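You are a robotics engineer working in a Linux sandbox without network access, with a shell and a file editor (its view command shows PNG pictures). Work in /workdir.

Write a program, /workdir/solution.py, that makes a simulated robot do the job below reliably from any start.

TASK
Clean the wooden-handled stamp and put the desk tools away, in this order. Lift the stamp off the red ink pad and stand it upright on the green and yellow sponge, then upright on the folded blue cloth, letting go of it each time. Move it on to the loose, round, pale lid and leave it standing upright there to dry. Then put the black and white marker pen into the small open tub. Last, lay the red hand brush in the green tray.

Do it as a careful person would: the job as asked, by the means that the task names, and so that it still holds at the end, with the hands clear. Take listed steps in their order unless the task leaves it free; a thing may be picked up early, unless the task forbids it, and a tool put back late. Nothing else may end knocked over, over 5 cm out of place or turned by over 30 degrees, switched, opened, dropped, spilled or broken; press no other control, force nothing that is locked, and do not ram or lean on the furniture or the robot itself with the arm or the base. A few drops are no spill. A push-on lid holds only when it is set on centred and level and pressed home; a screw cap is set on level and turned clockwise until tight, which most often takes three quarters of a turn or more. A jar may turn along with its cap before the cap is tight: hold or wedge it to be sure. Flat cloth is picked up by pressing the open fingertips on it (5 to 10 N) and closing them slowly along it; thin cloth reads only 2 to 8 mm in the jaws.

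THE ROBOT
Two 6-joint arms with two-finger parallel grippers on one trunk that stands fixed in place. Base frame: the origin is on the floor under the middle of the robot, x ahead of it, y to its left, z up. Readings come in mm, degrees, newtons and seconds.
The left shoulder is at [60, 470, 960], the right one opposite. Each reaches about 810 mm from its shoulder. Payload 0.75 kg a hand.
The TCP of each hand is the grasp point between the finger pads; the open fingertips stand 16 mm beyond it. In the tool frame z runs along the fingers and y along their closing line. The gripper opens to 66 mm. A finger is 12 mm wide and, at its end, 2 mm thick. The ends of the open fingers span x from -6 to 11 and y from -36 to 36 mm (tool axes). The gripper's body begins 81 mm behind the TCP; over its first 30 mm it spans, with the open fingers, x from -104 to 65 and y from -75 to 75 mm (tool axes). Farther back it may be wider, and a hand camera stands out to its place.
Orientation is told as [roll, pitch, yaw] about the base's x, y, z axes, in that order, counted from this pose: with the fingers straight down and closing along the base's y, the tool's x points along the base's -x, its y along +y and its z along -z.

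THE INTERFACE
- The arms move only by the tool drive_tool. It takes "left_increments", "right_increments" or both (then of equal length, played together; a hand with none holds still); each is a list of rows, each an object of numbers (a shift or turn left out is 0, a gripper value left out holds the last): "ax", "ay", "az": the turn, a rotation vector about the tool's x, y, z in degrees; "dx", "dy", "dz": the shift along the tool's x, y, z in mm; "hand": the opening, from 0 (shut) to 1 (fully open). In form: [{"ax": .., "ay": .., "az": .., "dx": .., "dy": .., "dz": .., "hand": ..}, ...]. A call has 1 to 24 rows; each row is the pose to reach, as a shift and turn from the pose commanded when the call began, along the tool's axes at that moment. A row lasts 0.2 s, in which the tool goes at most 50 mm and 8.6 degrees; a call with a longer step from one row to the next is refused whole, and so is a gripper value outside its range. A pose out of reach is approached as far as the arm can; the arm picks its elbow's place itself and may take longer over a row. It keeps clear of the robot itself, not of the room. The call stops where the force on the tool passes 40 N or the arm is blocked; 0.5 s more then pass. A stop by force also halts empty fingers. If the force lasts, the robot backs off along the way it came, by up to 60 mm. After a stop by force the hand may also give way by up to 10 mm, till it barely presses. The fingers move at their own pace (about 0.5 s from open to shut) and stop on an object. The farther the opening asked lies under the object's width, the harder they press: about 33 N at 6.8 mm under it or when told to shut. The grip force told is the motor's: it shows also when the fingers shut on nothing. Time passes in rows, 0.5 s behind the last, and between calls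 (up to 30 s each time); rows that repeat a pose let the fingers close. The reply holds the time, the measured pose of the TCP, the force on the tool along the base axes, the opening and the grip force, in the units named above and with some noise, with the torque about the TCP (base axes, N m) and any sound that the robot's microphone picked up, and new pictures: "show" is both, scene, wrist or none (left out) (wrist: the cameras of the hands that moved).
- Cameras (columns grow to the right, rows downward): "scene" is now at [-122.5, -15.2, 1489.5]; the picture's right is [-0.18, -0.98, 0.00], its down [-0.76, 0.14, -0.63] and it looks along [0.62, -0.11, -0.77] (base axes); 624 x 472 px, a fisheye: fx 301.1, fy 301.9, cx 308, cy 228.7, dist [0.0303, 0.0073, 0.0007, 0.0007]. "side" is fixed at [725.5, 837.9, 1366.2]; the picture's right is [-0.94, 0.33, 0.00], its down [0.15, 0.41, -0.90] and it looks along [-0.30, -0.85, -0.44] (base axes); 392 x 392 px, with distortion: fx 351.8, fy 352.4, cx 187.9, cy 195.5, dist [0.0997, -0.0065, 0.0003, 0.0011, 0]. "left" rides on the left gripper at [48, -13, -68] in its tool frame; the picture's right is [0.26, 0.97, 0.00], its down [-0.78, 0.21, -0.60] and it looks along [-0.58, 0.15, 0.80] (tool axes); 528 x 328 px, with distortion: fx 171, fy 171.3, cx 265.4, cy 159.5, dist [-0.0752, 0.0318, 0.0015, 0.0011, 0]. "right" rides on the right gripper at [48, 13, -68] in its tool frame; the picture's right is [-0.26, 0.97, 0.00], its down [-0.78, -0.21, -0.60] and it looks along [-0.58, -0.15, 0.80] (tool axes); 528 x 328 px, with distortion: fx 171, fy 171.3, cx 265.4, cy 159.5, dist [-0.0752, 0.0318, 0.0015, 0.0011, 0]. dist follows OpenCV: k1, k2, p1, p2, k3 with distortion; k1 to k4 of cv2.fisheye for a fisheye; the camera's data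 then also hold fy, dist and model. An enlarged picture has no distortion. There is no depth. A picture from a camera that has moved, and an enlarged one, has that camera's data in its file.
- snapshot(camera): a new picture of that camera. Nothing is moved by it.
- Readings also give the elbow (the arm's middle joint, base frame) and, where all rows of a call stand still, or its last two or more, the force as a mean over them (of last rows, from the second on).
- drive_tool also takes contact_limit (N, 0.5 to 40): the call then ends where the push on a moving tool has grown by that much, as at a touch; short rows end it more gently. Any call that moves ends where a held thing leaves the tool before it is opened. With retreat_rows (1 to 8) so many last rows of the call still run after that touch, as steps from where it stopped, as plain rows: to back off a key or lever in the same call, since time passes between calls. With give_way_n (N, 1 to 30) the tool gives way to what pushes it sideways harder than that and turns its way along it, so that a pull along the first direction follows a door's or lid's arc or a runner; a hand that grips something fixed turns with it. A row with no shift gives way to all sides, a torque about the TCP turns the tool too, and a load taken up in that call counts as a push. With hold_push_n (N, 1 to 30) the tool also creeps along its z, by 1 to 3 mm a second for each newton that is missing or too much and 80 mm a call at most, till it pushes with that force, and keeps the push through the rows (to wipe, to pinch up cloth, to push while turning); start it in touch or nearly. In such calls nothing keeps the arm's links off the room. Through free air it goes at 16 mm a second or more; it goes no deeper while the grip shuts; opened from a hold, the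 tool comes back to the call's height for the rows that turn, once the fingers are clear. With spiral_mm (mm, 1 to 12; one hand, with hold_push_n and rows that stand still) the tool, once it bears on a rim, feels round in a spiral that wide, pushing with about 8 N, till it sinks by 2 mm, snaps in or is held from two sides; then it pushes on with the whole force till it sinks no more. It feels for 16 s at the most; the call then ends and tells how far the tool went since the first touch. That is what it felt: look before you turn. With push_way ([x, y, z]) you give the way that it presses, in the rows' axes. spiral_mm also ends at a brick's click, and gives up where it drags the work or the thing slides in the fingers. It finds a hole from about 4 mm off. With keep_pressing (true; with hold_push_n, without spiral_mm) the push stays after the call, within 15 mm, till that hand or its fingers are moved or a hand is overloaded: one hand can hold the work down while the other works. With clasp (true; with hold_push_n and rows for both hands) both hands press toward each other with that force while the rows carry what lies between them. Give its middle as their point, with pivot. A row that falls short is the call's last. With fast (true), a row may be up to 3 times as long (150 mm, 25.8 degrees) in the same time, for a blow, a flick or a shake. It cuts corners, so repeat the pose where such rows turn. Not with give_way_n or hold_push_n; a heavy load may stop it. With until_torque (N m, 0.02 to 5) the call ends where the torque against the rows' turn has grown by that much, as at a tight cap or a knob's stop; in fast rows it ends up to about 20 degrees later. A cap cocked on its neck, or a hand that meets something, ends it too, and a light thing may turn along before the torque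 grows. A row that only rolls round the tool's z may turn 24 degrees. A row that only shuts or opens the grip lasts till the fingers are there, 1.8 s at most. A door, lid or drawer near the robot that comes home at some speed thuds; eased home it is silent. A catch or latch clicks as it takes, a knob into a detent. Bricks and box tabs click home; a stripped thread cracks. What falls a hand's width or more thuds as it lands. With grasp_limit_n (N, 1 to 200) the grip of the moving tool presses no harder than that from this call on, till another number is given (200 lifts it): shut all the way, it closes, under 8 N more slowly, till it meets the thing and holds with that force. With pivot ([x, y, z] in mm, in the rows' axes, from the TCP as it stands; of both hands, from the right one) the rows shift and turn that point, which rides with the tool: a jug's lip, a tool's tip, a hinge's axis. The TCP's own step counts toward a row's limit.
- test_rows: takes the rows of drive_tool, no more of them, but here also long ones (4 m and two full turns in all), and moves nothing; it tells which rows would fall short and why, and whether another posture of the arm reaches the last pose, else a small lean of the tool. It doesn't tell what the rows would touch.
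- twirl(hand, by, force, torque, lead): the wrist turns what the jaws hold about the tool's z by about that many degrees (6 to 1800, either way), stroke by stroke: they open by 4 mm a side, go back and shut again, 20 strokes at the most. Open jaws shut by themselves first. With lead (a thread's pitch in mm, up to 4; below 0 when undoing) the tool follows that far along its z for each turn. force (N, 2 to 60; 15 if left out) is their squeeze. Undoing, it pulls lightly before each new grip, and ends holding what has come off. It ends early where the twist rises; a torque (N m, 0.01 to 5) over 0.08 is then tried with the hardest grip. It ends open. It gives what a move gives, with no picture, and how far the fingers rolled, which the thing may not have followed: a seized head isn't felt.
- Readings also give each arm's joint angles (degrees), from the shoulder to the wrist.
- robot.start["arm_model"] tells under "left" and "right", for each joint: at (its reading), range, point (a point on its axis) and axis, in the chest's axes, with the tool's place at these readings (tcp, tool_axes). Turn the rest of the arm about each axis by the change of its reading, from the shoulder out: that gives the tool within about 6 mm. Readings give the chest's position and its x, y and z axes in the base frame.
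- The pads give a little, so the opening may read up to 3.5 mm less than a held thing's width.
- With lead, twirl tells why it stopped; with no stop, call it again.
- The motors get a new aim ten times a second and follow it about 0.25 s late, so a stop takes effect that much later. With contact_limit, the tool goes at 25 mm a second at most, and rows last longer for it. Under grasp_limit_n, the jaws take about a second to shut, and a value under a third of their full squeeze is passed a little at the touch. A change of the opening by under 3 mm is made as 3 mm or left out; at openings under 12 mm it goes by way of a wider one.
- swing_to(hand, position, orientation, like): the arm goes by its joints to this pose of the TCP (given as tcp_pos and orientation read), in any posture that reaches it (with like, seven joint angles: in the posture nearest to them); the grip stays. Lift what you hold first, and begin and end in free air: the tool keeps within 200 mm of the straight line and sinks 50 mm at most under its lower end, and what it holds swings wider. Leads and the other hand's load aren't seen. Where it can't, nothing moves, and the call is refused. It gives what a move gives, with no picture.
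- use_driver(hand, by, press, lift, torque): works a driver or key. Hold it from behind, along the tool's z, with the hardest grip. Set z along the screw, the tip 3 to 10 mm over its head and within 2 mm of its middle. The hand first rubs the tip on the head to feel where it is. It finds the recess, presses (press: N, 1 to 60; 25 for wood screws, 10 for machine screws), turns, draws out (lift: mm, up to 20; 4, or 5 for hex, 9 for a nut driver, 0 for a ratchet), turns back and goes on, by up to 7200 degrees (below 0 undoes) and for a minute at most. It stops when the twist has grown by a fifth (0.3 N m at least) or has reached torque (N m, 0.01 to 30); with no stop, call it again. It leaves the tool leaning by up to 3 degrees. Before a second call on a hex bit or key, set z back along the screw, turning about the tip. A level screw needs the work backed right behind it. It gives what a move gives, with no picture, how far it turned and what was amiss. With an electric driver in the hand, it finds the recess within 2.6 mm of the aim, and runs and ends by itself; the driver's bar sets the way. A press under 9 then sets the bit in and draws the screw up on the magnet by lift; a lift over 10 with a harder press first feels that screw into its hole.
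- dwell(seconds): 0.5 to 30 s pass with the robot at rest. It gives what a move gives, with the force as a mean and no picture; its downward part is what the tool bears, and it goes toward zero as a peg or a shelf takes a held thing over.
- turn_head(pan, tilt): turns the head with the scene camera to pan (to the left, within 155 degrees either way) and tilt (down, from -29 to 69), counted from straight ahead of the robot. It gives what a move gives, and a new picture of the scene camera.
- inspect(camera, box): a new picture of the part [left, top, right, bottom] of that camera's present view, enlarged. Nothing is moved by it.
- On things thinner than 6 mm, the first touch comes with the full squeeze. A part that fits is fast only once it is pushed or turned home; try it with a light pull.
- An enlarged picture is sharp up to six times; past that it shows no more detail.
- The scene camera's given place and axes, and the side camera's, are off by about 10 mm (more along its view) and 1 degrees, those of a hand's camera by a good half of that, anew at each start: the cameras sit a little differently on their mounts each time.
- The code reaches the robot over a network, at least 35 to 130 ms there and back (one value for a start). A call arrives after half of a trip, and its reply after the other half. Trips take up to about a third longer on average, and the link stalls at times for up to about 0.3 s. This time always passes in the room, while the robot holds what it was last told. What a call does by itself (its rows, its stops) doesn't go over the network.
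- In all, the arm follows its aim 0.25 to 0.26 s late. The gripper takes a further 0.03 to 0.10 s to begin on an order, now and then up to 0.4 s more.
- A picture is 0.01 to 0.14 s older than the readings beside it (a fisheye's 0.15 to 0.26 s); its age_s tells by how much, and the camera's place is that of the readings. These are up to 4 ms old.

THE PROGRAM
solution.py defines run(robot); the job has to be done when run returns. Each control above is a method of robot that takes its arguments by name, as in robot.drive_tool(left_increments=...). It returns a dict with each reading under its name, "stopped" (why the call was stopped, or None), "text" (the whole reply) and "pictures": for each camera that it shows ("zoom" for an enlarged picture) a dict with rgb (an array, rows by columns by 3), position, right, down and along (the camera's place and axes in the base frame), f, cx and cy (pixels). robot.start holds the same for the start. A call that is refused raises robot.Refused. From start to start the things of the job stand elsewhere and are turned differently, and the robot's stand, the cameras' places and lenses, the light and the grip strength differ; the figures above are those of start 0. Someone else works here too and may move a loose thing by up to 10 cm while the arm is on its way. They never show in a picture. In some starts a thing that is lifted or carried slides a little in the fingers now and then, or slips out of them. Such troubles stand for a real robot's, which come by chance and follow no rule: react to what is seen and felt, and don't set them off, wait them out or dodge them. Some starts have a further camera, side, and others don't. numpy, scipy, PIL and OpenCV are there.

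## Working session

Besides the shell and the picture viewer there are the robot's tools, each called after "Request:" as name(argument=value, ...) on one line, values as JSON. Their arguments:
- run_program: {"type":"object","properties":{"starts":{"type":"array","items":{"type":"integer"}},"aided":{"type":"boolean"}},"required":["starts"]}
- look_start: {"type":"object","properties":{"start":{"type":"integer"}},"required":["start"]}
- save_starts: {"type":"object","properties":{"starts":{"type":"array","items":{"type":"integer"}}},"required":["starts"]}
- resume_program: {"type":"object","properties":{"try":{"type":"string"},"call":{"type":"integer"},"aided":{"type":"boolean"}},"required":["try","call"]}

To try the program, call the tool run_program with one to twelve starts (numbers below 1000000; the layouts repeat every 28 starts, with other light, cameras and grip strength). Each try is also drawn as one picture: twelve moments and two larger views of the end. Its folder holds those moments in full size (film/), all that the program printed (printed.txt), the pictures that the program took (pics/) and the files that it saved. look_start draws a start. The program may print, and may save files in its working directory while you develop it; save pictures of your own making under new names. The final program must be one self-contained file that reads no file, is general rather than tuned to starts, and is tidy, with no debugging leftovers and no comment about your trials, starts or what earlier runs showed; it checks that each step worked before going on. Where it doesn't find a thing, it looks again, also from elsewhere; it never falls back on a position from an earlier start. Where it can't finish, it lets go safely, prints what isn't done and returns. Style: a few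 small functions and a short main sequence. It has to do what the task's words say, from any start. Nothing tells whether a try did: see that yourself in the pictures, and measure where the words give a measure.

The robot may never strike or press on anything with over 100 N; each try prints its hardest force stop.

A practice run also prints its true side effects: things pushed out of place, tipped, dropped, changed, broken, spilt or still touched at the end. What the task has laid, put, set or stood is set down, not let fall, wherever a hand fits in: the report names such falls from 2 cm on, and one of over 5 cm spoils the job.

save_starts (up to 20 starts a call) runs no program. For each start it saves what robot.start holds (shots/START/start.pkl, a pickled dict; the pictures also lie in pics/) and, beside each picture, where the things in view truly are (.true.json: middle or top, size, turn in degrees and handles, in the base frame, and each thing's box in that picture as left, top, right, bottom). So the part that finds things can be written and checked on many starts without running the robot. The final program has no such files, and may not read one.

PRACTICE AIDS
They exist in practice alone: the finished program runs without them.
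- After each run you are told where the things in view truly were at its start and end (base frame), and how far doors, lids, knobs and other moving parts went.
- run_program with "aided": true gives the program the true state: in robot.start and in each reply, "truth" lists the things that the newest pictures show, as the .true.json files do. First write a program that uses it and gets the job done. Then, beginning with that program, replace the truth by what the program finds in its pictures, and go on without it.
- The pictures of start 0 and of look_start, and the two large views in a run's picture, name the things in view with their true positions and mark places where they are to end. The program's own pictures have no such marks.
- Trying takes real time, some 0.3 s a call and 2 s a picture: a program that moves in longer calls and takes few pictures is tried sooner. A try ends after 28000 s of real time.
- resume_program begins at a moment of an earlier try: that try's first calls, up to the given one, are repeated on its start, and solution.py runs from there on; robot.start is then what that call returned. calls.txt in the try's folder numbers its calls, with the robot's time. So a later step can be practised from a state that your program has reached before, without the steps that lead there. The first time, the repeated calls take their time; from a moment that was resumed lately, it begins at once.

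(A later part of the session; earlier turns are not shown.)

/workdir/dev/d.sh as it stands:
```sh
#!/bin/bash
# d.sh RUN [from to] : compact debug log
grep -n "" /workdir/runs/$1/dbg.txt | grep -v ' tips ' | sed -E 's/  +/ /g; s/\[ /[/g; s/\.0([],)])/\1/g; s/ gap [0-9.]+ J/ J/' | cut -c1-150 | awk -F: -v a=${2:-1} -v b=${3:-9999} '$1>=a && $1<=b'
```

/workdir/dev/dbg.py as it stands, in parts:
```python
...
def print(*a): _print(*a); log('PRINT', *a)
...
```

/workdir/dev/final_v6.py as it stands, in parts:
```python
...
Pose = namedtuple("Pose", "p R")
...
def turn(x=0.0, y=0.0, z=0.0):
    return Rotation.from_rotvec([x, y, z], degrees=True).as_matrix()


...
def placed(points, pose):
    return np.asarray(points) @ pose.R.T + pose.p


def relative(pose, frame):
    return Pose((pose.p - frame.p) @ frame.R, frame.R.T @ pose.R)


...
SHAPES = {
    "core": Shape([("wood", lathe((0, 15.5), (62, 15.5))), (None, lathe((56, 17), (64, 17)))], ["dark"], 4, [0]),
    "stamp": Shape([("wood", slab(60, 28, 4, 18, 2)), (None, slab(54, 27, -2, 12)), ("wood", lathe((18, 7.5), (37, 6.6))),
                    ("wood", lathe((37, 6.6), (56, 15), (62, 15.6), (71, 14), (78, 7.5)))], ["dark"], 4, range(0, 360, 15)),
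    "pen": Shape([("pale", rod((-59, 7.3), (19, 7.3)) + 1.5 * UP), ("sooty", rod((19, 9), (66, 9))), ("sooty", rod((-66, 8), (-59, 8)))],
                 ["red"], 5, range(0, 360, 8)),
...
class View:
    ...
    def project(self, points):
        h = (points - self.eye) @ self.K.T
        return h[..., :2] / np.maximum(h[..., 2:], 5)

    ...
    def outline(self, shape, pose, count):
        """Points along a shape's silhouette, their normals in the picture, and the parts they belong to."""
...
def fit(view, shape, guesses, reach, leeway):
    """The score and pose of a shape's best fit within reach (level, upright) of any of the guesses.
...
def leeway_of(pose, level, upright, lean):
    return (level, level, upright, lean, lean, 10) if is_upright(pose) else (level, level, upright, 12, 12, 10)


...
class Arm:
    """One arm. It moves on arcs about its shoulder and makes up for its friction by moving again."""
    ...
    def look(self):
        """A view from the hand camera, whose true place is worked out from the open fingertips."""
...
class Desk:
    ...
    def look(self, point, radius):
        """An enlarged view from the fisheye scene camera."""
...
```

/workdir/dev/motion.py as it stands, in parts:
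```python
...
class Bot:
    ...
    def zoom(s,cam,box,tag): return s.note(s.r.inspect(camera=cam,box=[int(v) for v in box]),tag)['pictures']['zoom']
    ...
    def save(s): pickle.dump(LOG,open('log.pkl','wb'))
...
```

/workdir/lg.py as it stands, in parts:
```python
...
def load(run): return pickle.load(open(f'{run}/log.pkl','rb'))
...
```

```bash
cd /workdir; dev/d.sh 024_start101 | sed -n '/== stamp cloth/,/stamp is on the cloth/p'; cat runs/023_start101/pics/057_zoom.json; cat > solution.py <<'E'
import numpy as np
def show(r):
    print({k: r[k] for k in ('time','left_tcp_pos','left_orientation','left_ft_force','left_finger_gap','left_joint angles')}, r.get('stopped'))
def run(robot):
    show(robot.start)
    for cam, box in (('scene',[190,170,300,280]),('left',[0,0,528,328])):
        r = robot.inspect(camera=cam, box=box)
        for t in r.get('truth', []):
            if t['name'] in ('rubber stamp','sponge'): print(t['name'], t.get('centre'), t.get('yaw'), t.get('tilt'))
E
```

```text
65:== stamp cloth left
66: options [(196, 'l', 0), (132, 'l', 1), (95, 'l', 2), (63, 'l', 3)]
67: m#43 go<approach l t=58 [453 236 1034] e [0.9 -1.3 5.6] [0 0 0] F [15 -8 3] J [25 2 98 17 54 -34]
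69: fit#44 hand:stamp 0.93 ([537, 172, 895], 119) [27. 9.3 3.1] ([524, 176, 931], -62, 0)
70: m#45 go<approach l t=60 [504 204 1002] e [-0.1 -0.6 19. ] [-1 -2 0] F [1 1 4] J [22 8 113 89 25 -105]
71: m#46 go<approach l t=61 [503 205 983] e [-0.8 0.2 -0.6] [0 0 0] F [1 -1 5] J [22 9 114 90 25 -105]
73: fit#47 hand:stamp 0.58 ([515, 185, 885], 120) [-18.7 17. -9.8] ([524, 176, 931], -62, 0)
74: grip 66 gap 65.8
75: m#49 go<pick l t=63 [499 204 961] e [1.4 2.2 0. ] [0 0 0] F [-2 1 3] J [22 11 116 99 24 -115]
76: m#50 go<pick l t=64 [505 191 948] e [-3.1 1.6 -3.7] [0 1 0] F [-10 7 4] J [23 14 114 101 24 -116]
77: m#51 go<pick l t=65 [515 181 946] e [0.5 -0.3 -0.5] [0 0 0] F [-9 8 3] J [24 16 112 102 23 -117]
78: grip 0 gap 28.8
79: truth grasped stamp ([528, 178, 932], -61, 4)
80: m#53 rise<pick l t=68 [515 180 1004] e [-0.6 -0.4 -20.9] [1 2 0] F [2 -2 -9] J [25 11 106 70 23 -82]
81: m#54 rise<pick l t=69 [514 180 1026] e [-0.7 -0.2 0.5] [0 0 0] F [2 -2 -8] J [25 9 104 63 25 -74]
82: truth lifted stamp ([519, 180, 1004], -62, 7)
83: m#55 go<line_up l t=72 [535 -49 1046] e [1.2 1.4 21.2] [-1 -2 0] F [-19 18 -4] J [42 40 52 37 35 -45]
84: m#56 go<line_up l t=73 [535 -52 982] e [1.1 -2. 3.6] [0 0 0] F [4 -2 6] J [42 43 57 45 29 -54]
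85: fit#57 cloth 0.83 ([530, -68, 860], 42) ([545, -59, 870], -50, 0)
86: fit#57 held:stamp 0.31 ([514, -52, 929], 98) [-16. 17.5 -0. ] [0. 0. -6.] ([541, -45, 959], -77, 5)
87: m#58 rise<line_up l t=74 [533 -51 979] e [0.5 -1.3 -20.2] [1 1 0] F [7 -5 -2] J [42 43 57 43 30 -52]
88: m#59 rise<line_up l t=75 [529 -48 986] e [-0.8 -0.5 -13.2] [1 1 0] F [6 -6 -7] J [42 42 57 41 32 -49]
89: m#60 go<line_up l t=76 [549 -66 1030] e [-3.1 1.8 31.2] [-3 -3 0] F [-21 16 -4] J [42 46 46 40 33 -48]
90: m#61 go<line_up l t=78 [553 -67 981] e [0.7 0. 1.7] [0 0 0] F [-19 16 -1] J [42 50 46 40 33 -47]
91: fit#62 cloth 0.81 ([530, -68, 860], 41) ([545, -59, 870], -50, 0)
92: fit#62 held:stamp 0.23 ([531, -64, 927], 100) [-0.3 3.7 -0. ] [0. -0. 2.] ([558, -57, 956], -75, 4)
93: truth hover stamp ([558, -57, 956], -75, 4)
94: m#63 go<put l t=79 [554 -70 959] e [2.1 1.7 3.1] [0 0 0] F [3 -3 4] J [42 51 47 42 30 -49]
95: m#64 put<transfer l t=82 [555 -71 944] e [0. 0. 0.] [0 0 0] F [-2 2 8] J [42 52 49 47 28 -55]
96: m#65 put<transfer l t=85 [554 -71 943] e [0. 0. 0.] [0 0 0] F [-13 12 8] J [42 52 49 47 28 -56]
97: truth down stamp ([561, -63, 920], -74, 2)
98: dz 8.8
99: fit#66 cloth 0.74 ([531, -69, 860], 41) ([546, -61, 870], -50, 0)
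100: grip 60.0 gap 59.9
101: m#68 let_go<put l t=88 [533 -29 964] e [-0.5 -2.1 -29. ] [1 2 0] F [17 -16 -4] J [40 41 65 51 28 -60]
102: grip 66 gap 65.8
103: m#70 rise<let_go l t=91 [517 -14 1067] e [-0.5 -0.6 -2.8] [0 0 0] F [1 -2 -8] J [40 32 60 36 39 -43]
104: truth left stamp ([560, -63, 919], -74, 0)
105: truth left cloth ([546, -61, 870], -50, 0)
106: fit#71 cloth 0.89 ([531, -70, 860], 41) ([546, -61, 870], -50, 0)
107: fit#72 stamp 0.90 ([547, -72, 880], 108) ([560, -63, 919], -74, 0)
108: offset [10.8 -11.9]
109:PRINT The stamp is on the cloth.
{"position": [440.1, 262.4, 975.9], "right": [0.6617, 0.7155, -0.2243], "down": [0.077, 0.2328, 0.9694], "along": [0.7459, -0.6587, 0.099], "f": 164.0, "cx": 265.9, "cy": 160.2, "age_s": 0.045}
```

Request:
resume_program(try="023_start101", call=52, aided=true)

```text
start 101: the program ran to its end; ended at 67 s after 2 calls; force stops 0; side effects: none; picture: runs/025_start101/film.png
truly, at the start (base frame, mm): rubber stamp middle [274.0, 85.0, 913.0], turned -90.0 degrees; sponge middle [522.0, 183.0, 876.0]; folded cleaning cloth middle [545.0, -59.0, 870.0], turned -50.0 degrees; lid middle [290.0, -75.0, 865.0], turned -90.0 degrees; marker pen middle [291.0, -246.0, 869.0], turned 50.0 degrees; tub top [452.0, -239.0, 864.0], turned -9.0 degrees; hand brush middle [264.0, -472.0, 899.0], turned -116.0 degrees; display tray top [450.0, -475.0, 864.0], turned -90.0 degrees; small bowl cover tub middle [452.0, -239.0, 894.0], turned -9.0 degrees; display tray middle [450.0, -475.0, 880.0], turned -90.0 degrees; delivery note middle [420.0, 285.0, 860.0], turned -90.0 degrees; kitchen scale middle [555.0, 460.0, 869.0], turned 0.0 degrees; empty label core middle [530.0, 265.0, 891.0],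 turned -90.0 degrees
truly, at the end (base frame, mm): rubber stamp middle [524.0, 179.0, 931.0], turned -64.0 degrees; sponge middle [522.0, 184.0, 876.0]; folded cleaning cloth middle [545.0, -59.0, 870.0], turned -50.0 degrees; lid middle [290.0, -75.0, 865.0], turned -90.0 degrees; marker pen middle [291.0, -246.0, 869.0], turned 50.0 degrees; tub top [452.0, -239.0, 864.0], turned -9.0 degrees; hand brush middle [264.0, -472.0, 899.0], turned -116.0 degrees; display tray top [450.0, -475.0, 864.0], turned -90.0 degrees; empty label core middle [530.0, 265.0, 891.0], turned -90.0 degrees; delivery note middle [420.0, 285.0, 860.0], turned -90.0 degrees; clear key middle [693.0, 304.0, 901.0], slid to -0.0 (shut 0.0, open 4.0); print key middle [693.0, 362.0, 901.0], slid to -0.0 (shut 0.0, open 4.0); front carton flap middle [694.0, 5.0, 1007.0], turned to 128.0 degrees (shut 0.0, open 150.0); station power switch middle [733.0, 331.0, 901.0], turned to 12.0 degrees (shut -12.0, open 12.0); ink pad middle [311.0, 86.0, 868.0], turned -90.0 degrees; top bench drawer middle [431.0, 302.0, 728.0], slid to 0.0 (shut 0.0, open 400.0)
truly, parts that move: top bench drawer slides from 0 (shut) to 400 (open) mm: 0 at the start, 0 to 0 on the way, 0 at the end; front carton flap turns from 0 (shut) to 150 (open) degrees: 128 at the start, 128 to 128 on the way, 128 at the end; clear key slides from 0 (shut) to 4 (open) mm: -0 at the start, -0 to -0 on the way, -0 at the end; print key slides from 0 (shut) to 4 (open) mm: -0 at the start, -0 to -0 on the way, -0 at the end; left carton flap turns from 0 (shut) to 150 (open) degrees: 108 at the start, 108 to 108 on the way, 108 at the end; station power switch turns from -12 (shut) to 12 (open) degrees: 12 at the start, 12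 to 12 on the way, 12 at the end
{'time': 67.0, 'left_tcp_pos': [504.7, 194.5, 947.2], 'left_orientation': [-0.5, -59.6, -49.9], 'left_ft_force': [-9.6, 6.2, 3.7], 'left_finger_gap': 66.1, 'left_joint angles': [23.1, 14.0, 0.0, 114.8, 102.4, 23.9, -117.9]} None
rubber stamp [524.0, 179.0, 931.0] -64.0 0
sponge [522.0, 184.0, 876.0] None None
rubber stamp [524.0, 179.0, 931.0] -64.0 0
sponge [522.0, 184.0, 876.0] None None
```

Request:
resume_program(try="023_start101", call=53, aided=true)

```text
start 101: the program ran to its end; ended at 68 s after 2 calls; force stops 0; side effects: none; picture: runs/026_start101/film.png
truly, at the start (base frame, mm): rubber stamp middle [274.0, 85.0, 913.0], turned -90.0 degrees; sponge middle [522.0, 183.0, 876.0]; folded cleaning cloth middle [545.0, -59.0, 870.0], turned -50.0 degrees; lid middle [290.0, -75.0, 865.0], turned -90.0 degrees; marker pen middle [291.0, -246.0, 869.0], turned 50.0 degrees; tub top [452.0, -239.0, 864.0], turned -9.0 degrees; hand brush middle [264.0, -472.0, 899.0], turned -116.0 degrees; display tray top [450.0, -475.0, 864.0], turned -90.0 degrees; small bowl cover tub middle [452.0, -239.0, 894.0], turned -9.0 degrees; display tray middle [450.0, -475.0, 880.0], turned -90.0 degrees; delivery note middle [420.0, 285.0, 860.0], turned -90.0 degrees; kitchen scale middle [555.0, 460.0, 869.0], turned 0.0 degrees; empty label core middle [530.0, 265.0, 891.0], turned -90.0 degrees
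truly, at the end (base frame, mm): rubber stamp middle [524.0, 179.0, 931.0], turned -64.0 degrees; sponge middle [522.0, 184.0, 876.0]; folded cleaning cloth middle [545.0, -59.0, 870.0], turned -50.0 degrees; lid middle [290.0, -75.0, 865.0], turned -90.0 degrees; marker pen middle [291.0, -246.0, 869.0], turned 50.0 degrees; tub top [452.0, -239.0, 864.0], turned -9.0 degrees; hand brush middle [264.0, -472.0, 899.0], turned -116.0 degrees; display tray top [450.0, -475.0, 864.0], turned -90.0 degrees; empty label core middle [530.0, 265.0, 891.0], turned -90.0 degrees; delivery note middle [420.0, 285.0, 860.0], turned -90.0 degrees; clear key middle [693.0, 304.0, 901.0], slid to -0.0 (shut 0.0, open 4.0); front carton flap middle [694.0, 5.0, 1007.0], turned to 128.0 degrees (shut 0.0, open 150.0); print key middle [693.0, 362.0, 901.0], slid to -0.0 (shut 0.0, open 4.0); station power switch middle [733.0, 331.0, 901.0], turned to 12.0 degrees (shut -12.0, open 12.0); ink pad middle [311.0, 86.0, 868.0], turned -90.0 degrees; top bench drawer middle [431.0, 302.0, 728.0], slid to 0.0 (shut 0.0, open 400.0)
truly, parts that move: clear key slides from 0 (shut) to 4 (open) mm: -0 at the start, -0 to -0 on the way, -0 at the end; print key slides from 0 (shut) to 4 (open) mm: -0 at the start, -0 to -0 on the way, -0 at the end; front carton flap turns from 0 (shut) to 150 (open) degrees: 128 at the start, 128 to 128 on the way, 128 at the end; station power switch turns from -12 (shut) to 12 (open) degrees: 12 at the start, 12 to 12 on the way, 12 at the end; top bench drawer slides from 0 (shut) to 400 (open) mm: 0 at the start, 0 to 0 on the way, 0 at the end
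{'time': 68.0, 'left_tcp_pos': [514.1, 183.6, 946.4], 'left_orientation': [-0.7, -59.9, -49.3], 'left_ft_force': [-10.0, 6.5, 3.0], 'left_finger_gap': 66.1, 'left_joint angles': [24.1, 16.0, 0.0, 112.1, 102.7, 22.8, -117.1]} None
rubber stamp [524.0, 179.0, 931.0] -64.0 0
sponge [522.0, 184.0, 876.0] None None
rubber stamp [524.0, 179.0, 931.0] -64.0 0
sponge [522.0, 184.0, 876.0] None None
```

Request:
resume_program(try="023_start101", call=54, aided=true)

```text
start 101: the program ran to its end; ended at 70 s after 2 calls; force stops 0; side effects: stamp is still touched; picture: runs/027_start101/film.png
truly, at the start (base frame, mm): rubber stamp middle [274.0, 85.0, 913.0], turned -90.0 degrees; sponge middle [522.0, 183.0, 876.0]; folded cleaning cloth middle [545.0, -59.0, 870.0], turned -50.0 degrees; lid middle [290.0, -75.0, 865.0], turned -90.0 degrees; marker pen middle [291.0, -246.0, 869.0], turned 50.0 degrees; tub top [452.0, -239.0, 864.0], turned -9.0 degrees; hand brush middle [264.0, -472.0, 899.0], turned -116.0 degrees; display tray top [450.0, -475.0, 864.0], turned -90.0 degrees; small bowl cover tub middle [452.0, -239.0, 894.0], turned -9.0 degrees; display tray middle [450.0, -475.0, 880.0], turned -90.0 degrees; delivery note middle [420.0, 285.0, 860.0], turned -90.0 degrees; kitchen scale middle [555.0, 460.0, 869.0], turned 0.0 degrees; empty label core middle [530.0, 265.0, 891.0], turned -90.0 degrees
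truly, at the end (base frame, mm): rubber stamp middle [527.0, 180.0, 932.0], turned -63.0 degrees; sponge middle [522.0, 184.0, 876.0]; folded cleaning cloth middle [545.0, -59.0, 870.0], turned -50.0 degrees; lid middle [290.0, -75.0, 865.0], turned -90.0 degrees; marker pen middle [291.0, -246.0, 869.0], turned 50.0 degrees; tub top [452.0, -239.0, 864.0], turned -9.0 degrees; hand brush middle [264.0, -472.0, 899.0], turned -116.0 degrees; display tray top [450.0, -475.0, 864.0], turned -90.0 degrees; empty label core middle [530.0, 265.0, 891.0], turned -90.0 degrees; delivery note middle [420.0, 285.0, 860.0], turned -90.0 degrees; clear key middle [693.0, 304.0, 901.0], slid to -0.0 (shut 0.0, open 4.0); front carton flap middle [694.0, 5.0, 1007.0], turned to 128.0 degrees (shut 0.0, open 150.0); print key middle [693.0, 362.0, 901.0], slid to -0.0 (shut 0.0, open 4.0); station power switch middle [733.0, 331.0, 901.0], turned to 12.0 degrees (shut -12.0, open 12.0); ink pad middle [311.0, 86.0, 868.0], turned -90.0 degrees; top bench drawer middle [431.0, 302.0, 728.0], slid to 0.0 (shut 0.0, open 400.0)
truly, parts that move: clear key slides from 0 (shut) to 4 (open) mm: -0 at the start, -0 to -0 on the way, -0 at the end; print key slides from 0 (shut) to 4 (open) mm: -0 at the start, -0 to -0 on the way, -0 at the end; front carton flap turns from 0 (shut) to 150 (open) degrees: 128 at the start, 128 to 128 on the way, 128 at the end; station power switch turns from -12 (shut) to 12 (open) degrees: 12 at the start, 12 to 12 on the way, 12 at the end; top bench drawer slides from 0 (shut) to 400 (open) mm: 0 at the start, 0 to 0 on the way, 0 at the end
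{'time': 69.4, 'left_tcp_pos': [515.0, 182.8, 947.3], 'left_orientation': [0.1, -60.1, -50.0], 'left_ft_force': [-5.5, 2.0, 4.6], 'left_finger_gap': 29.1, 'left_joint angles': [24.3, 16.1, 0.0, 111.9, 103.4, 22.6, -118.0]} None
rubber stamp [527.0, 180.0, 932.0] -63.0 3
sponge [522.0, 184.0, 876.0] None None
rubber stamp [527.0, 180.0, 932.0] -63.0 3
sponge [522.0, 184.0, 876.0] None None
```

Request:
resume_program(try="023_start101", call=55, aided=true)

```text
start 101: the program ran to its end; ended at 71 s after 2 calls; force stops 0; side effects: stamp is still touched; picture: runs/028_start101/film.png
truly, at the start (base frame, mm): rubber stamp middle [274.0, 85.0, 913.0], turned -90.0 degrees; sponge middle [522.0, 183.0, 876.0]; folded cleaning cloth middle [545.0, -59.0, 870.0], turned -50.0 degrees; lid middle [290.0, -75.0, 865.0], turned -90.0 degrees; marker pen middle [291.0, -246.0, 869.0], turned 50.0 degrees; tub top [452.0, -239.0, 864.0], turned -9.0 degrees; hand brush middle [264.0, -472.0, 899.0], turned -116.0 degrees; display tray top [450.0, -475.0, 864.0], turned -90.0 degrees; small bowl cover tub middle [452.0, -239.0, 894.0], turned -9.0 degrees; display tray middle [450.0, -475.0, 880.0], turned -90.0 degrees; delivery note middle [420.0, 285.0, 860.0], turned -90.0 degrees; kitchen scale middle [555.0, 460.0, 869.0], turned 0.0 degrees; empty label core middle [530.0, 265.0, 891.0], turned -90.0 degrees
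truly, at the end (base frame, mm): rubber stamp middle [522.0, 180.0, 981.0], turned -64.0 degrees; sponge middle [521.0, 184.0, 876.0]; folded cleaning cloth middle [545.0, -59.0, 870.0], turned -50.0 degrees; lid middle [290.0, -75.0, 865.0], turned -90.0 degrees; marker pen middle [291.0, -246.0, 869.0], turned 50.0 degrees; tub top [452.0, -239.0, 864.0], turned -9.0 degrees; hand brush middle [264.0, -472.0, 899.0], turned -116.0 degrees; display tray top [450.0, -475.0, 864.0], turned -90.0 degrees; empty label core middle [530.0, 265.0, 891.0], turned -90.0 degrees; delivery note middle [420.0, 285.0, 860.0], turned -90.0 degrees; clear key middle [693.0, 304.0, 901.0], slid to -0.0 (shut 0.0, open 4.0); front carton flap middle [694.0, 5.0, 1007.0], turned to 128.0 degrees (shut 0.0, open 150.0); print key middle [693.0, 362.0, 901.0], slid to -0.0 (shut 0.0, open 4.0); station power switch middle [733.0, 331.0, 901.0], turned to 12.0 degrees (shut -12.0, open 12.0); left carton flap middle [805.0, 176.0, 1011.0], turned to 108.0 degrees (shut 0.0, open 150.0); ink pad middle [311.0, 86.0, 868.0], turned -90.0 degrees
truly, parts that move: clear key slides from 0 (shut) to 4 (open) mm: -0 at the start, -0 to -0 on the way, -0 at the end; print key slides from 0 (shut) to 4 (open) mm: -0 at the start, -0 to -0 on the way, -0 at the end; front carton flap turns from 0 (shut) to 150 (open) degrees: 128 at the start, 128 to 128 on the way, 128 at the end; station power switch turns from -12 (shut) to 12 (open) degrees: 12 at the start, 12 to 12 on the way, 12 at the end; top bench drawer slides from 0 (shut) to 400 (open) mm: 0 at the start, 0 to 0 on the way, 0 at the end; left carton flap turns from 0 (shut) to 150 (open) degrees: 108 at the start, 108 to 108 on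 the way, 108 at the end
{'time': 70.8, 'left_tcp_pos': [516.4, 181.1, 1001.8], 'left_orientation': [-1.7, -58.2, -48.5], 'left_ft_force': [1.9, -2.4, -8.4], 'left_finger_gap': 29.1, 'left_joint angles': [24.4, 10.9, 0.0, 106.0, 71.5, 23.3, -83.6]} None
rubber stamp [522.0, 180.0, 981.0] -64.0 5
sponge [521.0, 184.0, 876.0] None None
rubber stamp [522.0, 180.0, 981.0] -64.0 5
sponge [521.0, 184.0, 876.0] None None
```

```bash
cd /workdir; python3 - <<'E'
from PIL import Image, ImageDraw
import glob
fs=[f for r in ('025','026','027','028') for f in sorted(glob.glob(f'/workdir/runs/{r}_start101/pics/*zoom.png'))]
print(fs)
W=400
m=Image.new('RGB',(4*W,W+250))
for k,f in enumerate(fs):
    im=Image.open(f).convert('RGB'); im.thumbnail((W,W)); ImageDraw.Draw(im).text((3,3),f[14:17],fill='yellow'); m.paste(im,((k//2)*W,(k%2)*W))
m.save('/workdir/m.png')
E
```

```text
['/workdir/runs/025_start101/pics/064_zoom.png', '/workdir/runs/025_start101/pics/065_zoom.png', '/workdir/runs/026_start101/pics/066_zoom.png', '/workdir/runs/026_start101/pics/067_zoom.png', '/workdir/runs/027_start101/pics/067_zoom.png', '/workdir/runs/027_start101/pics/068_zoom.png', '/workdir/runs/028_start101/pics/068_zoom.png', '/workdir/runs/028_start101/pics/069_zoom.png']
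```

View /workdir/m.png

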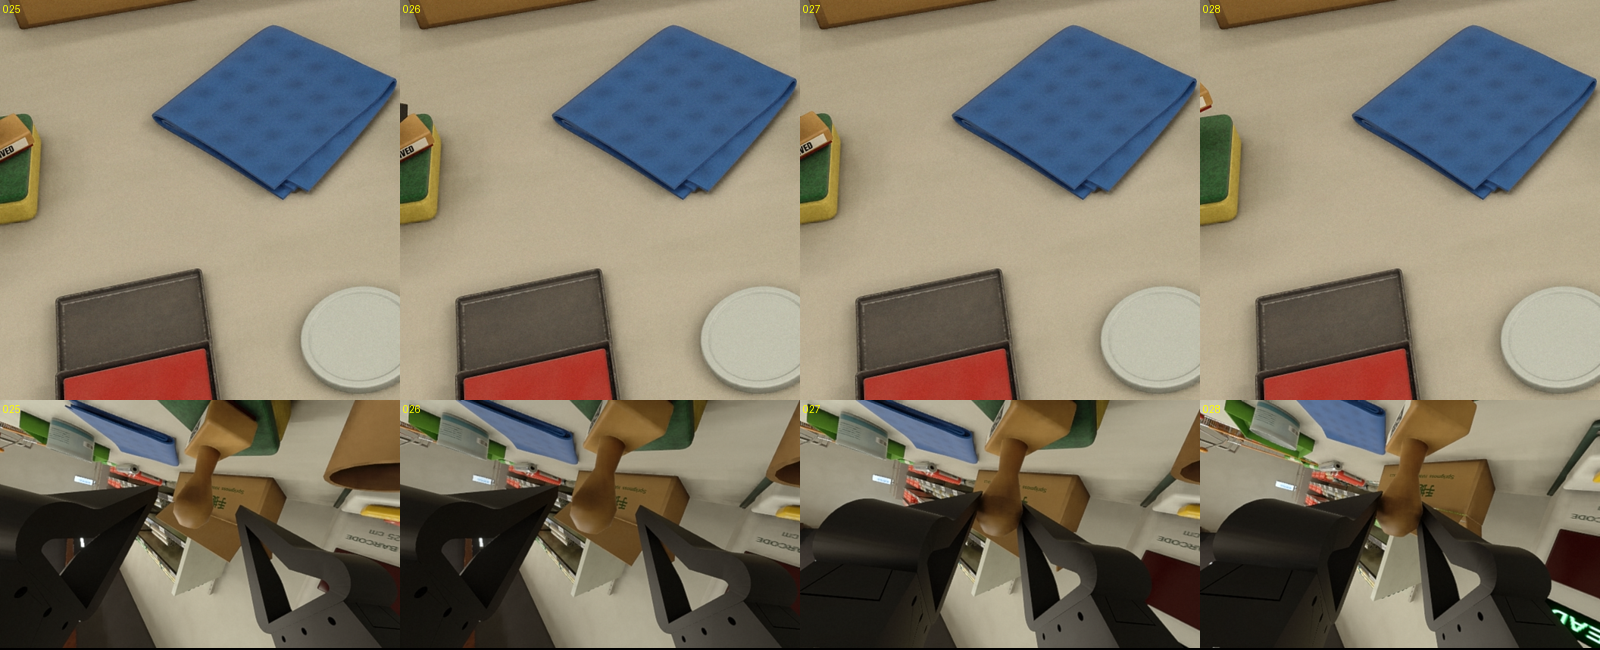

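```bash
cd /workdir; cp dev/final_v6.py solution.py; cat > dev/t101.py <<'E'
import sys, json, numpy as np, cv2
sys.path.insert(0,'/workdir/dev')
import final_v6 as S
from PIL import Image
np.set_printoptions(suppress=True, precision=1)
def pic(f):
    d=json.load(open(f+'.json')); d={k:np.array(v) if isinstance(v,list) else v for k,v in d.items()}
    d['rgb']=np.array(Image.open(f+'.png').convert('RGB')); return d
class R:
    def __init__(s,p,rd): s.p=p; s.start=rd
    def inspect(s,**k): return {'pictures':{'zoom':s.p}}
out=[]
for f,pos,ori in (('runs/025_start101/pics/065_zoom',[504.7,194.5,947.2],[-0.5,-59.6,-49.9]),('runs/026_start101/pics/067_zoom',[514.1,183.6,946.4],[-0.7,-59.9,-49.3])):
    p=pic(f); print(p['rgb'].shape,p['f'])
    arm=S.Arm(R(p,{'left_tcp_pos':pos,'left_orientation':ori}),'left',1,15)
    v=arm.look(); print('mount',arm.mount)
    exp=S.Pose(np.array([514.,183,885]),S.turn(z=120))
    sc,pose=S.fit(v,S.SHAPES['stamp'],[exp],(18,6),S.leeway_of(exp,15,6,3))
    print(sc,pose.p,'knob in tool',S.relative(S.Pose(S.placed([0,0,61],pose),np.eye(3)),arm.pose).p)
    im=p['rgb'].copy(); m=im.copy(); m[v.masks['wood']>0]=(255,0,255)
    for q in v.project(v.outline(S.SHAPES['stamp'],pose,300)[0]): cv2.circle(im,tuple(int(x) for x in q),1,(0,255,0),-1)
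    out.append(np.hstack([im,m]))
Image.fromarray(np.vstack(out)).save('m.png')
E
python3 dev/t101.py; python3 -c "
from PIL import Image; print(Image.open('/workdir/runs/023_start101/pics/057_zoom.png').size)"
```

```text
(328, 528, 3) 164.0
mount (np.float64(0.43071895424836604), array([-1.1,  2.1, -6.8]))
0.4601626016260164 [516.6 182.8 879. ] knob in tool [-1.5 -3.7 17.3]
(328, 528, 3) 164.0
mount (np.float64(0.407516339869281), array([-0.3,  1.7, -7.3]))
0.545689655172414 [515.6 183.7 879.6] knob in tool [ 5.3 -4.3  3. ]
(528, 328)
```

View /workdir/m.png

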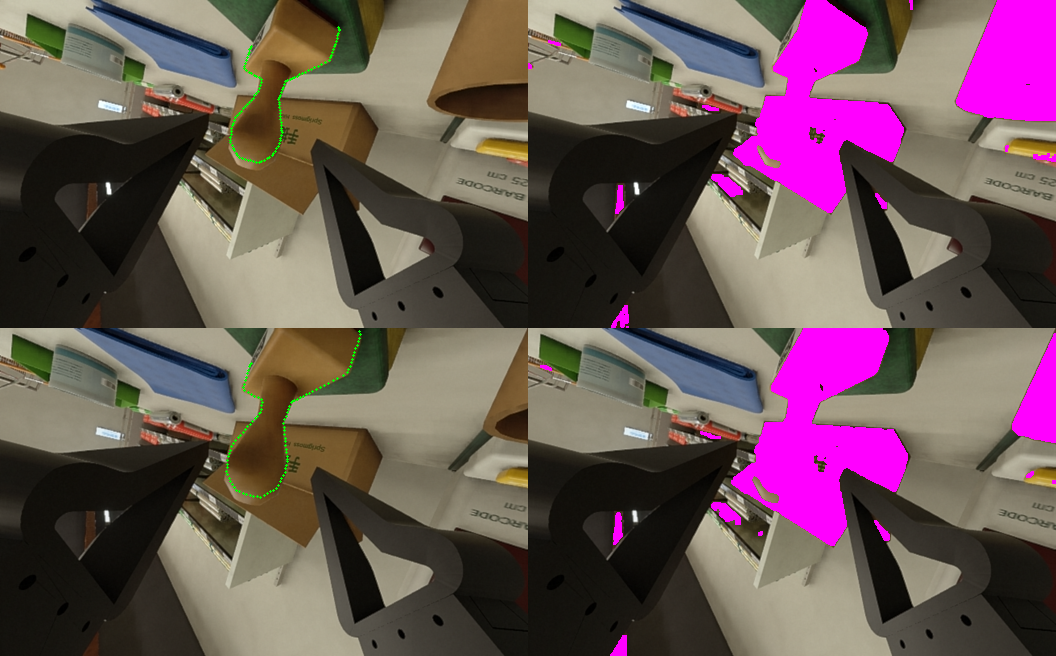

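```bash
cd /workdir; sed -n 50,58p runs/024_start101/calls.txt | tr '\n' ';'; echo; tail -6 runs/028_start101/calls.txt | tr '\n' ';'; echo; grep -h "STOP" runs/*/dbg.txt | cut -c1-120 | sort | uniq -c | sort -rn | head -20; grep -l "held thing" runs/*/dbg.txt; cat > solution.py <<'E'
def run(robot):
    r = robot.start
    print(r['text'][:700])
    r = robot.inspect(camera='scene', box=[150,170,260,280])
    for t in r.get('truth', []):
        if t['name'] in ('rubber stamp','sponge'): print(t['name'], t.get('centre'), t.get('yaw'), t.get('tilt'))
E
```

```text
50 64.4 s drive_tool;51 65.4 s drive_tool;52 66.6 s drive_tool;53 68.0 s drive_tool;54 69.0 s drive_tool;55 71.5 s drive_tool;56 73.0 s drive_tool;57 73.0 s inspect;58 74.2 s drive_tool;
52 67.0 s drive_tool;53 68.0 s drive_tool;54 69.4 s drive_tool;55 70.8 s drive_tool;56 70.9 s inspect;57 71.0 s inspect;
      8    STOP stopped in row 8 (right hand): the force on the tool changed by as much as was asked; the commanded pose now lie
      8    STOP stopped in row 10 (left hand): the force on the tool changed by as much as was asked; the commanded pose now lie
      3    STOP stopped in row 4 (left hand): the force on the tool changed by as much as was asked; the commanded pose now li
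      3    STOP stopped in row 3 (right hand): the force on the tool passed its limit at 49 N (the readings are from after the
      2    STOP stopped in row 9 (right hand): the force on the tool changed by as much as was asked; the commanded pose now lie
      2    STOP stopped in row 8 (right hand): the force on the tool changed by as much as was asked; the commanded pose now l
      2    STOP stopped in row 7 (left hand): the force on the tool changed by as much as was asked; the commanded pose now lies
      2    STOP stopped in row 6 (right hand): the held thing left the tool; the commanded pose is now the measured one
      2    STOP stopped in row 6 (right hand): the force on the tool passed its limit at 40 N (the readings are from after the
      2    STOP stopped in row 3 (right hand): the force on the tool changed by as much as was asked; the commanded pose now lie
      2    STOP stopped in row 3 (left hand): the force on the tool changed by as much as was asked; the commanded pose now lies
      2    STOP stopped in row 2 (right hand): the force on the tool passed its limit at 41 N (the readings are from after the
      2    STOP stopped in row 11 (right hand): the force on the tool changed by as much as was asked; the commanded pose now li
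      2    STOP stopped in row 11 (left hand): the force on the tool changed by as much as was asked; the commanded pose now lie
      1    STOP stopped in row 9 (left hand): the force on the tool changed by as much as was asked; the commanded pose now lies
      1    STOP stopped in row 9 (left hand): the force on the tool changed by as much as was asked; the commanded pose now li
      1    STOP stopped in row 8 (left hand): the force on the tool changed by as much as was asked; the commanded pose now lies
      1    STOP stopped in row 8 (left hand): the force on the tool changed by as much as was asked; the commanded pose now li
      1    STOP stopped in row 7 (right hand): the force on the tool changed by as much as was asked; the commanded pose now lie
      1    STOP stopped in row 7 (right hand): the force on the tool changed by as much as was asked; the commanded pose now l
runs/009_start8/dbg.txt
runs/013_start7/dbg.txt
runs/014_start19/dbg.txt
runs/021_start49/dbg.txt
```

Request:
resume_program(try="023_start101", call=56, aided=true)

```text
start 101: the program ran to its end; ended at 72 s after 1 calls; force stops 0; side effects: stamp is still touched; picture: runs/029_start101/film.png
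truly, at the start (base frame, mm): rubber stamp middle [274.0, 85.0, 913.0], turned -90.0 degrees; sponge middle [522.0, 183.0, 876.0]; folded cleaning cloth middle [545.0, -59.0, 870.0], turned -50.0 degrees; lid middle [290.0, -75.0, 865.0], turned -90.0 degrees; marker pen middle [291.0, -246.0, 869.0], turned 50.0 degrees; tub top [452.0, -239.0, 864.0], turned -9.0 degrees; hand brush middle [264.0, -472.0, 899.0], turned -116.0 degrees; display tray top [450.0, -475.0, 864.0], turned -90.0 degrees; small bowl cover tub middle [452.0, -239.0, 894.0], turned -9.0 degrees; display tray middle [450.0, -475.0, 880.0], turned -90.0 degrees; delivery note middle [420.0, 285.0, 860.0], turned -90.0 degrees; kitchen scale middle [555.0, 460.0, 869.0], turned 0.0 degrees; empty label core middle [530.0, 265.0, 891.0], turned -90.0 degrees
truly, at the end (base frame, mm): rubber stamp middle [521.0, 182.0, 1001.0], turned -64.0 degrees; sponge middle [521.0, 184.0, 876.0]; folded cleaning cloth middle [545.0, -59.0, 870.0], turned -50.0 degrees; lid middle [290.0, -75.0, 865.0], turned -90.0 degrees; marker pen middle [291.0, -246.0, 869.0], turned 50.0 degrees; tub top [452.0, -239.0, 864.0], turned -9.0 degrees; hand brush middle [264.0, -472.0, 899.0], turned -116.0 degrees; display tray top [450.0, -475.0, 864.0], turned -90.0 degrees; empty label core middle [530.0, 265.0, 891.0], turned -90.0 degrees; delivery note middle [420.0, 285.0, 860.0], turned -90.0 degrees; clear key middle [693.0, 304.0, 901.0], slid to -0.0 (shut 0.0, open 4.0); front carton flap middle [694.0, 5.0, 1007.0], turned to 128.0 degrees (shut 0.0, open 150.0); print key middle [693.0, 362.0, 901.0], slid to -0.0 (shut 0.0, open 4.0); left carton flap middle [805.0, 176.0, 1011.0], turned to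 108.0 degrees (shut 0.0, open 150.0); station power switch middle [733.0, 331.0, 901.0], turned to 12.0 degrees (shut -12.0, open 12.0); ink pad middle [311.0, 86.0, 868.0], turned -90.0 degrees
truly, parts that move: clear key slides from 0 (shut) to 4 (open) mm: -0 at the start, -0 to -0 on the way, -0 at the end; print key slides from 0 (shut) to 4 (open) mm: -0 at the start, -0 to -0 on the way, -0 at the end; front carton flap turns from 0 (shut) to 150 (open) degrees: 128 at the start, 128 to 128 on the way, 128 at the end; station power switch turns from -12 (shut) to 12 (open) degrees: 12 at the start, 12 to 12 on the way, 12 at the end; top bench drawer slides from 0 (shut) to 400 (open) mm: 0 at the start, 0 to 0 on the way, 0 at the end; left carton flap turns from 0 (shut) to 150 (open) degrees: 108 at the start, 108 to 108 on the way, 108 at the end
time: 71.8
left_tcp_pos: [516.5, 181.4, 1023.9]
left_orientation: [-1.4, -58.0, -48.7]
left_ft_force: [2.0, -2.0, -8.5]
left_wrist_torque: [-0.02, -0.16, 0.34]
left_finger_gap: 29.1
left_gripper_force: 29.7
left_joint angles: [24.4, 9.2, 0.0, 103.8, 62.7, 24.7, -74.1]
left_elbow: [156.9, 425.9, 1246.9]
right_tcp_pos: [14.0, -722.4, 1153.6]
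right_orientation: [0.6, 1.3, -99.9]
right_ft_force: [-0.8, -1.6, 0.8]
right_wrist_torque: [0.02, -0.06, 0.05]
right_finger_gap: 66.1
right_gripper_force: 0.1
right_joint angles: [-100.8, -16.0, 0.0, 88.9, 0.7, 108.5, -0.7]
right_elbow: [64.9, -444.9, 1265.1]
left joints allow a turn about the tool's z of: [100.0, -250.0]
chest position: [0.1, -0.1, 959.9]
rubber stamp [521.0, 182.0, 1001.0] -64.0 6
sponge [521.0, 184.0, 876.0] None None
```

```bash
cd /workdir; cp dev/final_v6.py solution.py; for r in 009_start8 013_start7 014_start19 021_start49; do echo "#### $r"; n=$(grep -n "held thing" runs/$r/dbg.txt | head -1 | cut -d: -f1); dev/d.sh $r $((n-7)) $((n+5)); done; grep -l "not in the hand" runs/*/printed.txt | tr '\n' ' '; for s in 103 105; do echo; echo $s; awk '{d=$2-p; p=$2; printf "%s:%s%.1f ", $1, substr($4,1,1), d}' runs/023_start$s/calls.txt | cut -c900-2100; done
```

```text
#### 009_start8
153: m#104 go<touch_down r t=136 [381 -69 891] e [-0.6 0.2 1.9] [0 0 0] F [0 -1 4] J [51 36 69 0 75 -39]
154: STOP stopped in row 3 (right hand): the force on the tool changed by as much as was asked; the commanded pose now l
155: m#105 touch_down<pick r t=137 [380 -70 887] e [-2.3 -0.7 38.3] [0 0 0] F [-4 -4 -3] J [52 36 70 0 75 -39]
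156: STOP stopped in row 1 (right hand): the force on the tool changed by as much as was asked; the commanded pose now l
157: m#106 touch_down<pick r t=138 [379 -71 888] e [-3.2 -1.9 38.8] [-1 0 0] F [-2 -2 0] J [52 36 70 0 75 -39]
158: grip 0 gap 14.4
159: truth grasped pen ([379, -115, 869], 91, 8)
160: STOP stopped in row 3 (right hand): the held thing left the tool; the commanded pose is now the measured one
161: m#108 rise<pick r t=141 [378 -70 925] e [-0.4 0.1 -95.3] [-1 1 0] F [4 6 2] J [52 36 63 0 84 -39]
162: truth lifted pen ([378, -115, 869], 91, 0)
163:PRINT pen to tub: the pen is not in the hand
164: grip 32.0 gap 32.0
165: m#110 let_go<transfer r t=143 [379 -70 1012] e [-0.9 -1.4 -2.6] [0 0 0] F [-12 -17 -11] J [52 36 46 0 101 -39]
#### 013_start7
171: fit#119 hand:pen 0.42 ([302, -259, 841], 173) [-0.8 -14.7 -15. ] ([315, -267, 869], 177, 0)
172: grip 38 gap 38.1
173: m#121 go<pick r t=163 [344 -265 890] e [-0.8 0.2 1.3] [0 0 0] F [1 2 6] J [36 7 115 0 58 43]
174: m#122 go<pick r t=164 [345 -264 879] e [0.7 0.8 0.8] [0 0 0] F [0 2 11] J [36 8 116 0 56 43]
175: m#123 pick<transfer r t=167 [345 -264 879] e [0. 0. 0.] [0 0 0] F [2 2 10] J [36 8 116 0 56 43]
176: grip 0 gap 15.6
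177: truth grasped pen ([315, -267, 869], 178, 0)
178: STOP stopped in row 6 (right hand): the held thing left the tool; the commanded pose is now the measured one
179: m#125 rise<pick r t=170 [346 -267 1007] e [0. -2.9 -17.7] [-1 2 0] F [-1 0 -2] J [36 0 100 0 82 43]
180: m#126 rise<pick r t=171 [344 -268 1018] e [-1.1 -0.7 -7.4] [0 1 0] F [-2 -2 -8] J [35 0 98 0 85 43]
181: truth lifted pen ([329, -286, 870], -180, 54)
182:PRINT pen to tub: the pen is not in the hand
183: grip 32.0 gap 32.0
#### 014_start19
168: grip 38 gap 38.1
169: m#115 go<pick r t=147 [269 -89 911] e [1.9 3.7 5.3] [1 0 0] F [2 3 7] J [61 19 93 0 67 -27]
170: m#116 go<pick r t=148 [266 -93 904] e [-0.2 0.1 -1.1] [0 0 0] F [3 5 6] J [61 19 94 0 66 -27]
171: m#117 pick<transfer r t=151 [266 -93 878] e [0. 0. 0.] [0 0 0] F [1 1 12] J [61 21 97 0 62 -27]
172: m#118 pick<transfer r t=154 [266 -93 878] e [0. 0. 0.] [0 0 0] F [0 0 8] J [61 21 97 0 62 -27]
173: grip 0 gap 15.7
174: truth grasped pen ([265, -139, 869], -89, 1)
175: STOP stopped in row 6 (right hand): the held thing left the tool; the commanded pose is now the measured one
176: m#120 rise<pick r t=158 [266 -93 1006] e [1.8 -0.4 -19.5] [-2 1 0] F [-2 -8 -5] J [61 16 79 0 87 -27]
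177: m#121 rise<pick r t=159 [265 -94 1022] e [-0.4 -1.2 -3.3] [0 0 0] F [-6 -10 -9] J [61 16 76 0 91 -27]
178: truth lifted pen ([252, -75, 868], -73, 36)
179:PRINT pen to tub: the pen is not in the hand
180: grip 32.0 gap 31.9
#### 021_start49
183: m#126 go<pick r t=178 [322 -308 905] e [-0.1 -0.4 -1.1] [0 0 0] F [4 3 6] J [32 -1 123 0 59 50]
184: m#127 pick<transfer r t=181 [322 -308 889] e [0. 0. 0.] [0 0 0] F [2 3 8] J [32 0 125 0 55 50]
185: m#128 pick<transfer r t=184 [322 -308 877] e [0. 0. 0.] [0 0 0] F [0 1 12] J [32 2 126 0 52 50]
186: m#129 pick<transfer r t=187 [322 -308 877] e [0. 0. 0.] [0 0 0] F [1 2 12] J [32 2 126 0 52 50]
187: m#130 pick<transfer r t=188 [322 -308 877] e [-0.2 -0.1 -2.9] [0 0 0] F [0 0 2] J [32 2 126 0 52 50]
188: grip 0 gap 18.4
189: truth grasped pen ([277, -297, 868], -18, 36)
190: STOP stopped in row 5 (right hand): the held thing left the tool; the commanded pose is now the measured one
191: m#132 rise<pick r t=191 [320 -310 986] e [-1.5 -1.7 -39.3] [-1 2 0] F [-1 -1 0] J [32 -7 112 0 77 50]
192: m#133 rise<pick r t=192 [319 -311 1016] e [-1.1 -0.8 -8.5] [-1 1 0] F [0 1 -9] J [32 -7 107 0 84 50]
193: truth lifted pen ([279, -292, 869], -17, 0)
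194:PRINT pen to tub: the pen is not in the hand
195: grip 32.0 gap 31.9
runs/009_start8/printed.txt runs/013_start7/printed.txt runs/014_start19/printed.txt runs/015_start20/printed.txt runs/015_start21/printed.txt runs/015_start24/printed.txt runs/015_start25/printed.txt runs/015_start26/printed.txt runs/015_start28/printed.txt runs/017_start20/printed.txt runs/017_start21/printed.txt runs/017_start26/printed.txt runs/017_start41/printed.txt runs/017_start42/printed.txt runs/017_start43/printed.txt runs/021_start49/printed.txt runs/023_start101/printed.txt runs/023_start103/printed.txt runs/023_start105/printed.txt 
103
0 113:d1.0 114:d1.2 115:d2.2 116:d1.0 117:d1.2 118:d1.4 119:d2.0 120:d5.4 121:d2.4 122:i0.0 123:i0.2 124:i0.2 125:i0.2 126:i0.1 127:i0.1 128:d8.4 129:d2.3 130:d1.4 131:i0.1 132:d1.9 133:i0.1 134:d1.3 135:d1.0 136:d0.9 137:d3.0 138:d3.0 139:d1.0 140:d1.2 141:d1.0 142:d1.0 143:d0.9 144:d1.8 145:d1.4 146:d3.0 147:d1.2 148:d1.1 149:i0.1 150:d1.1 151:d1.0 152:d1.0 153:i0.0 154:d2.6 155:d2.7 156:i0.0 157:d2.2 158:d1.3 159:d1.2 160:d1.2 161:d5.4 162:d2.0 163:i0.1 164:i0.1 165:i0.7 166:i0.3 167:d5.8 168:d1.9 169:d1.0 170:i0.1 171:d1.9 172:i0.1 173:d1.0 174:d1.2 175:d1.0 176:d0.9 177:d1.2 178:d1.6 179:d2.4 180:d1.2 181:i0.1 182:d1.3 183:d1.0 184:d0.9 185:i0.1 186:d2.2 187:d2.9 188:d3.0 189:i0.1 190:d2.3 191:d1.4 192:d1.0 193:d1.3 194:i0.1 195:i0.4 196:i0.4 197:i0.1 198:d5.5 199:d2.4 200:i0.1 201:i0.2 202:i0.7 203:i0.3 

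105
1 113:d1.8 114:d1.0 115:i0.1 116:d1.3 117:d1.0 118:d1.0 119:d3.0 120:d3.0 121:d3.0 122:d1.0 123:d1.2 124:d2.2 125:d1.0 126:d1.2 127:d1.4 128:d1.2 129:d5.4 130:d4.8 131:i0.1 132:i0.2 133:i0.2 134:i0.2 135:i0.1 136:i0.1 137:d9.2 138:d4.8 139:d1.4 140:i0.1 141:d1.8 142:i0.1 143:d1.3 144:d1.0 145:d1.0 146:d3.0 147:d3.0 148:d3.0 149:d1.0 150:d1.2 151:d2.0 152:d1.2 153:d1.2 154:d1.4 155:d1.2 156:d5.4 157:d4.9 158:i0.1 159:i0.2 160:i0.2 161:i0.2 162:i0.1 163:i0.1 164:d9.4 165:d2.0 166:d1.4 167:i0.1 168:d2.1 169:i0.1 170:d1.3 171:d1.2 172:d1.0 173:d3.0 174:d3.0 175:d3.0 176:d3.0 177:d1.0 178:d1.2 179:d1.8 180:d1.4 181:d4.2 182:d1.2 183:i0.1 184:d1.2 185:d1.0 186:d1.0 187:d1.0 188:d1.0 189:d1.0 190:i0.1 191:d2.5 192:d2.0 193:i0.1 194:d2.1 195:d1.6 196:d1.2 197:d1.2 198:d5.4 199:d1.6 200:i0.1 201:i0.2 202:i0.7 203:i0.5 204:d4.5 205:d1.0 206:i0.1 207:d1.7 208:i0.1 209:d1.0 210:d1.3 211:d1.0 212:d1.0 213:d1.2 214:d1.6 215:d2.4 216:d1.2 217:d1.0 218:i0.1 219:d2.3 220:d3.0 221:d3.0 222:i0.1 223:d2.4 224:d1.4 225:d1.0 226:d1.4 227:i0.1 228:i0.4 229:i0.4 230:i0.2 231:d3.7 232:i0.1 233:i0.2 234:i0.8 235:i0.4 
```

```bash
cd /workdir; cat > solution.py <<'E'
def run(robot):
    r = robot.start
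    print(r['stopped'], r['time'], r['right_tcp_pos'], r['right_orientation'], r['right_finger_gap'], r['right_gripper_force'])
    robot.inspect(camera='right', box=[0,0,528,328])
    r = robot.inspect(camera='scene', box=[260,190,380,300])
    for t in r.get('truth', []):
        if t['name'] in ('marker pen',): print(t['name'], t.get('centre'), t.get('yaw'), t.get('tilt'))
E
```

```text
(no output)
```

Request:
resume_program(try="023_start105", call=124, aided=true)

```text
start 105: the program ran to its end; ended at 171 s after 2 calls; force stops 0; side effects: none; picture: runs/030_start105/film.png
truly, at the start (base frame, mm): rubber stamp middle [274.0, 67.0, 913.0], turned -90.0 degrees; sponge middle [528.0, 109.0, 876.0]; folded cleaning cloth middle [547.0, -76.0, 870.0], turned -86.0 degrees; lid middle [290.0, -93.0, 865.0], turned -90.0 degrees; marker pen middle [291.0, -234.0, 869.0], turned -18.0 degrees; tub top [417.0, -237.0, 864.0], turned -98.0 degrees; hand brush middle [244.0, -495.0, 899.0], turned -93.0 degrees; display tray top [445.0, -587.0, 864.0], turned -106.0 degrees; small bowl cover tub middle [417.0, -237.0, 894.0], turned -98.0 degrees; delivery note middle [420.0, 267.0, 860.0], turned -90.0 degrees; kitchen scale middle [555.0, 442.0, 869.0], turned 0.0 degrees; empty label core middle [530.0, 247.0, 891.0], turned -90.0 degrees; kitchen scale tare button middle [610.0, 356.0, 879.0], slid to -0.0 (shut 0.0, open 2.0); display tray middle [445.0, -587.0, 880.0], turned -106.0 degrees
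truly, at the end (base frame, mm): rubber stamp middle [291.0, -92.0, 908.0], turned -57.0 degrees; sponge middle [527.0, 109.0, 876.0]; folded cleaning cloth middle [548.0, -77.0, 870.0], turned -86.0 degrees; lid middle [291.0, -92.0, 865.0], turned -90.0 degrees; marker pen middle [283.0, -235.0, 870.0], turned -20.0 degrees; tub top [417.0, -237.0, 864.0], turned -98.0 degrees; hand brush middle [244.0, -495.0, 899.0], turned -93.0 degrees; display tray top [445.0, -587.0, 864.0], turned -106.0 degrees; small bowl cover tub middle [417.0, -237.0, 894.0], turned -98.0 degrees; ink pad middle [310.0, 67.0, 868.0], turned -90.0 degrees; kitchen scale middle [555.0, 442.0, 869.0], turned 0.0 degrees; delivery note middle [420.0, 267.0, 860.0], turned -90.0 degrees; display tray middle [445.0, -587.0, 880.0], turned -106.0 degrees
truly, parts that move: kitchen scale tare button slides from 0 (shut) to 2 (open) mm: -0 at the start, -0 to -0 on the way, -0 at the end; top bench drawer slides from 0 (shut) to 400 (open) mm: 0 at the start, 0 to 0 on the way, 0 at the end; front carton flap turns from 0 (shut) to 150 (open) degrees: 128 at the start, 128 to 128 on the way, 128 at the end; clear key slides from 0 (shut) to 4 (open) mm: -0 at the start, -0 to -0 on the way, -0 at the end; left carton flap turns from 0 (shut) to 150 (open) degrees: 108 at the start, 108 to 108 on the way, 108 at the end; print key slides from 0 (shut) to 4 (open) mm: -0 at the start, -0 to -0 on the way, -0 at the end; station power switch turns from -12 (shut) to 12 (open) degrees: 12 at the start, 12 to 12 on the way, 12 at the end; right carton flap turns from 0 (shut) to 150 (open) degrees: 112 at the start, 112 to 112 on the way, 112 at the end
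stopped in row 5 (right hand): the held thing left the tool; the commanded pose is now the measured one 170.8 [244.7, -215.5, 999.6] [1.8, -0.6, 162.4] 0.0 26.3
marker pen [283.0, -235.0, 870.0] -20.0 36
```

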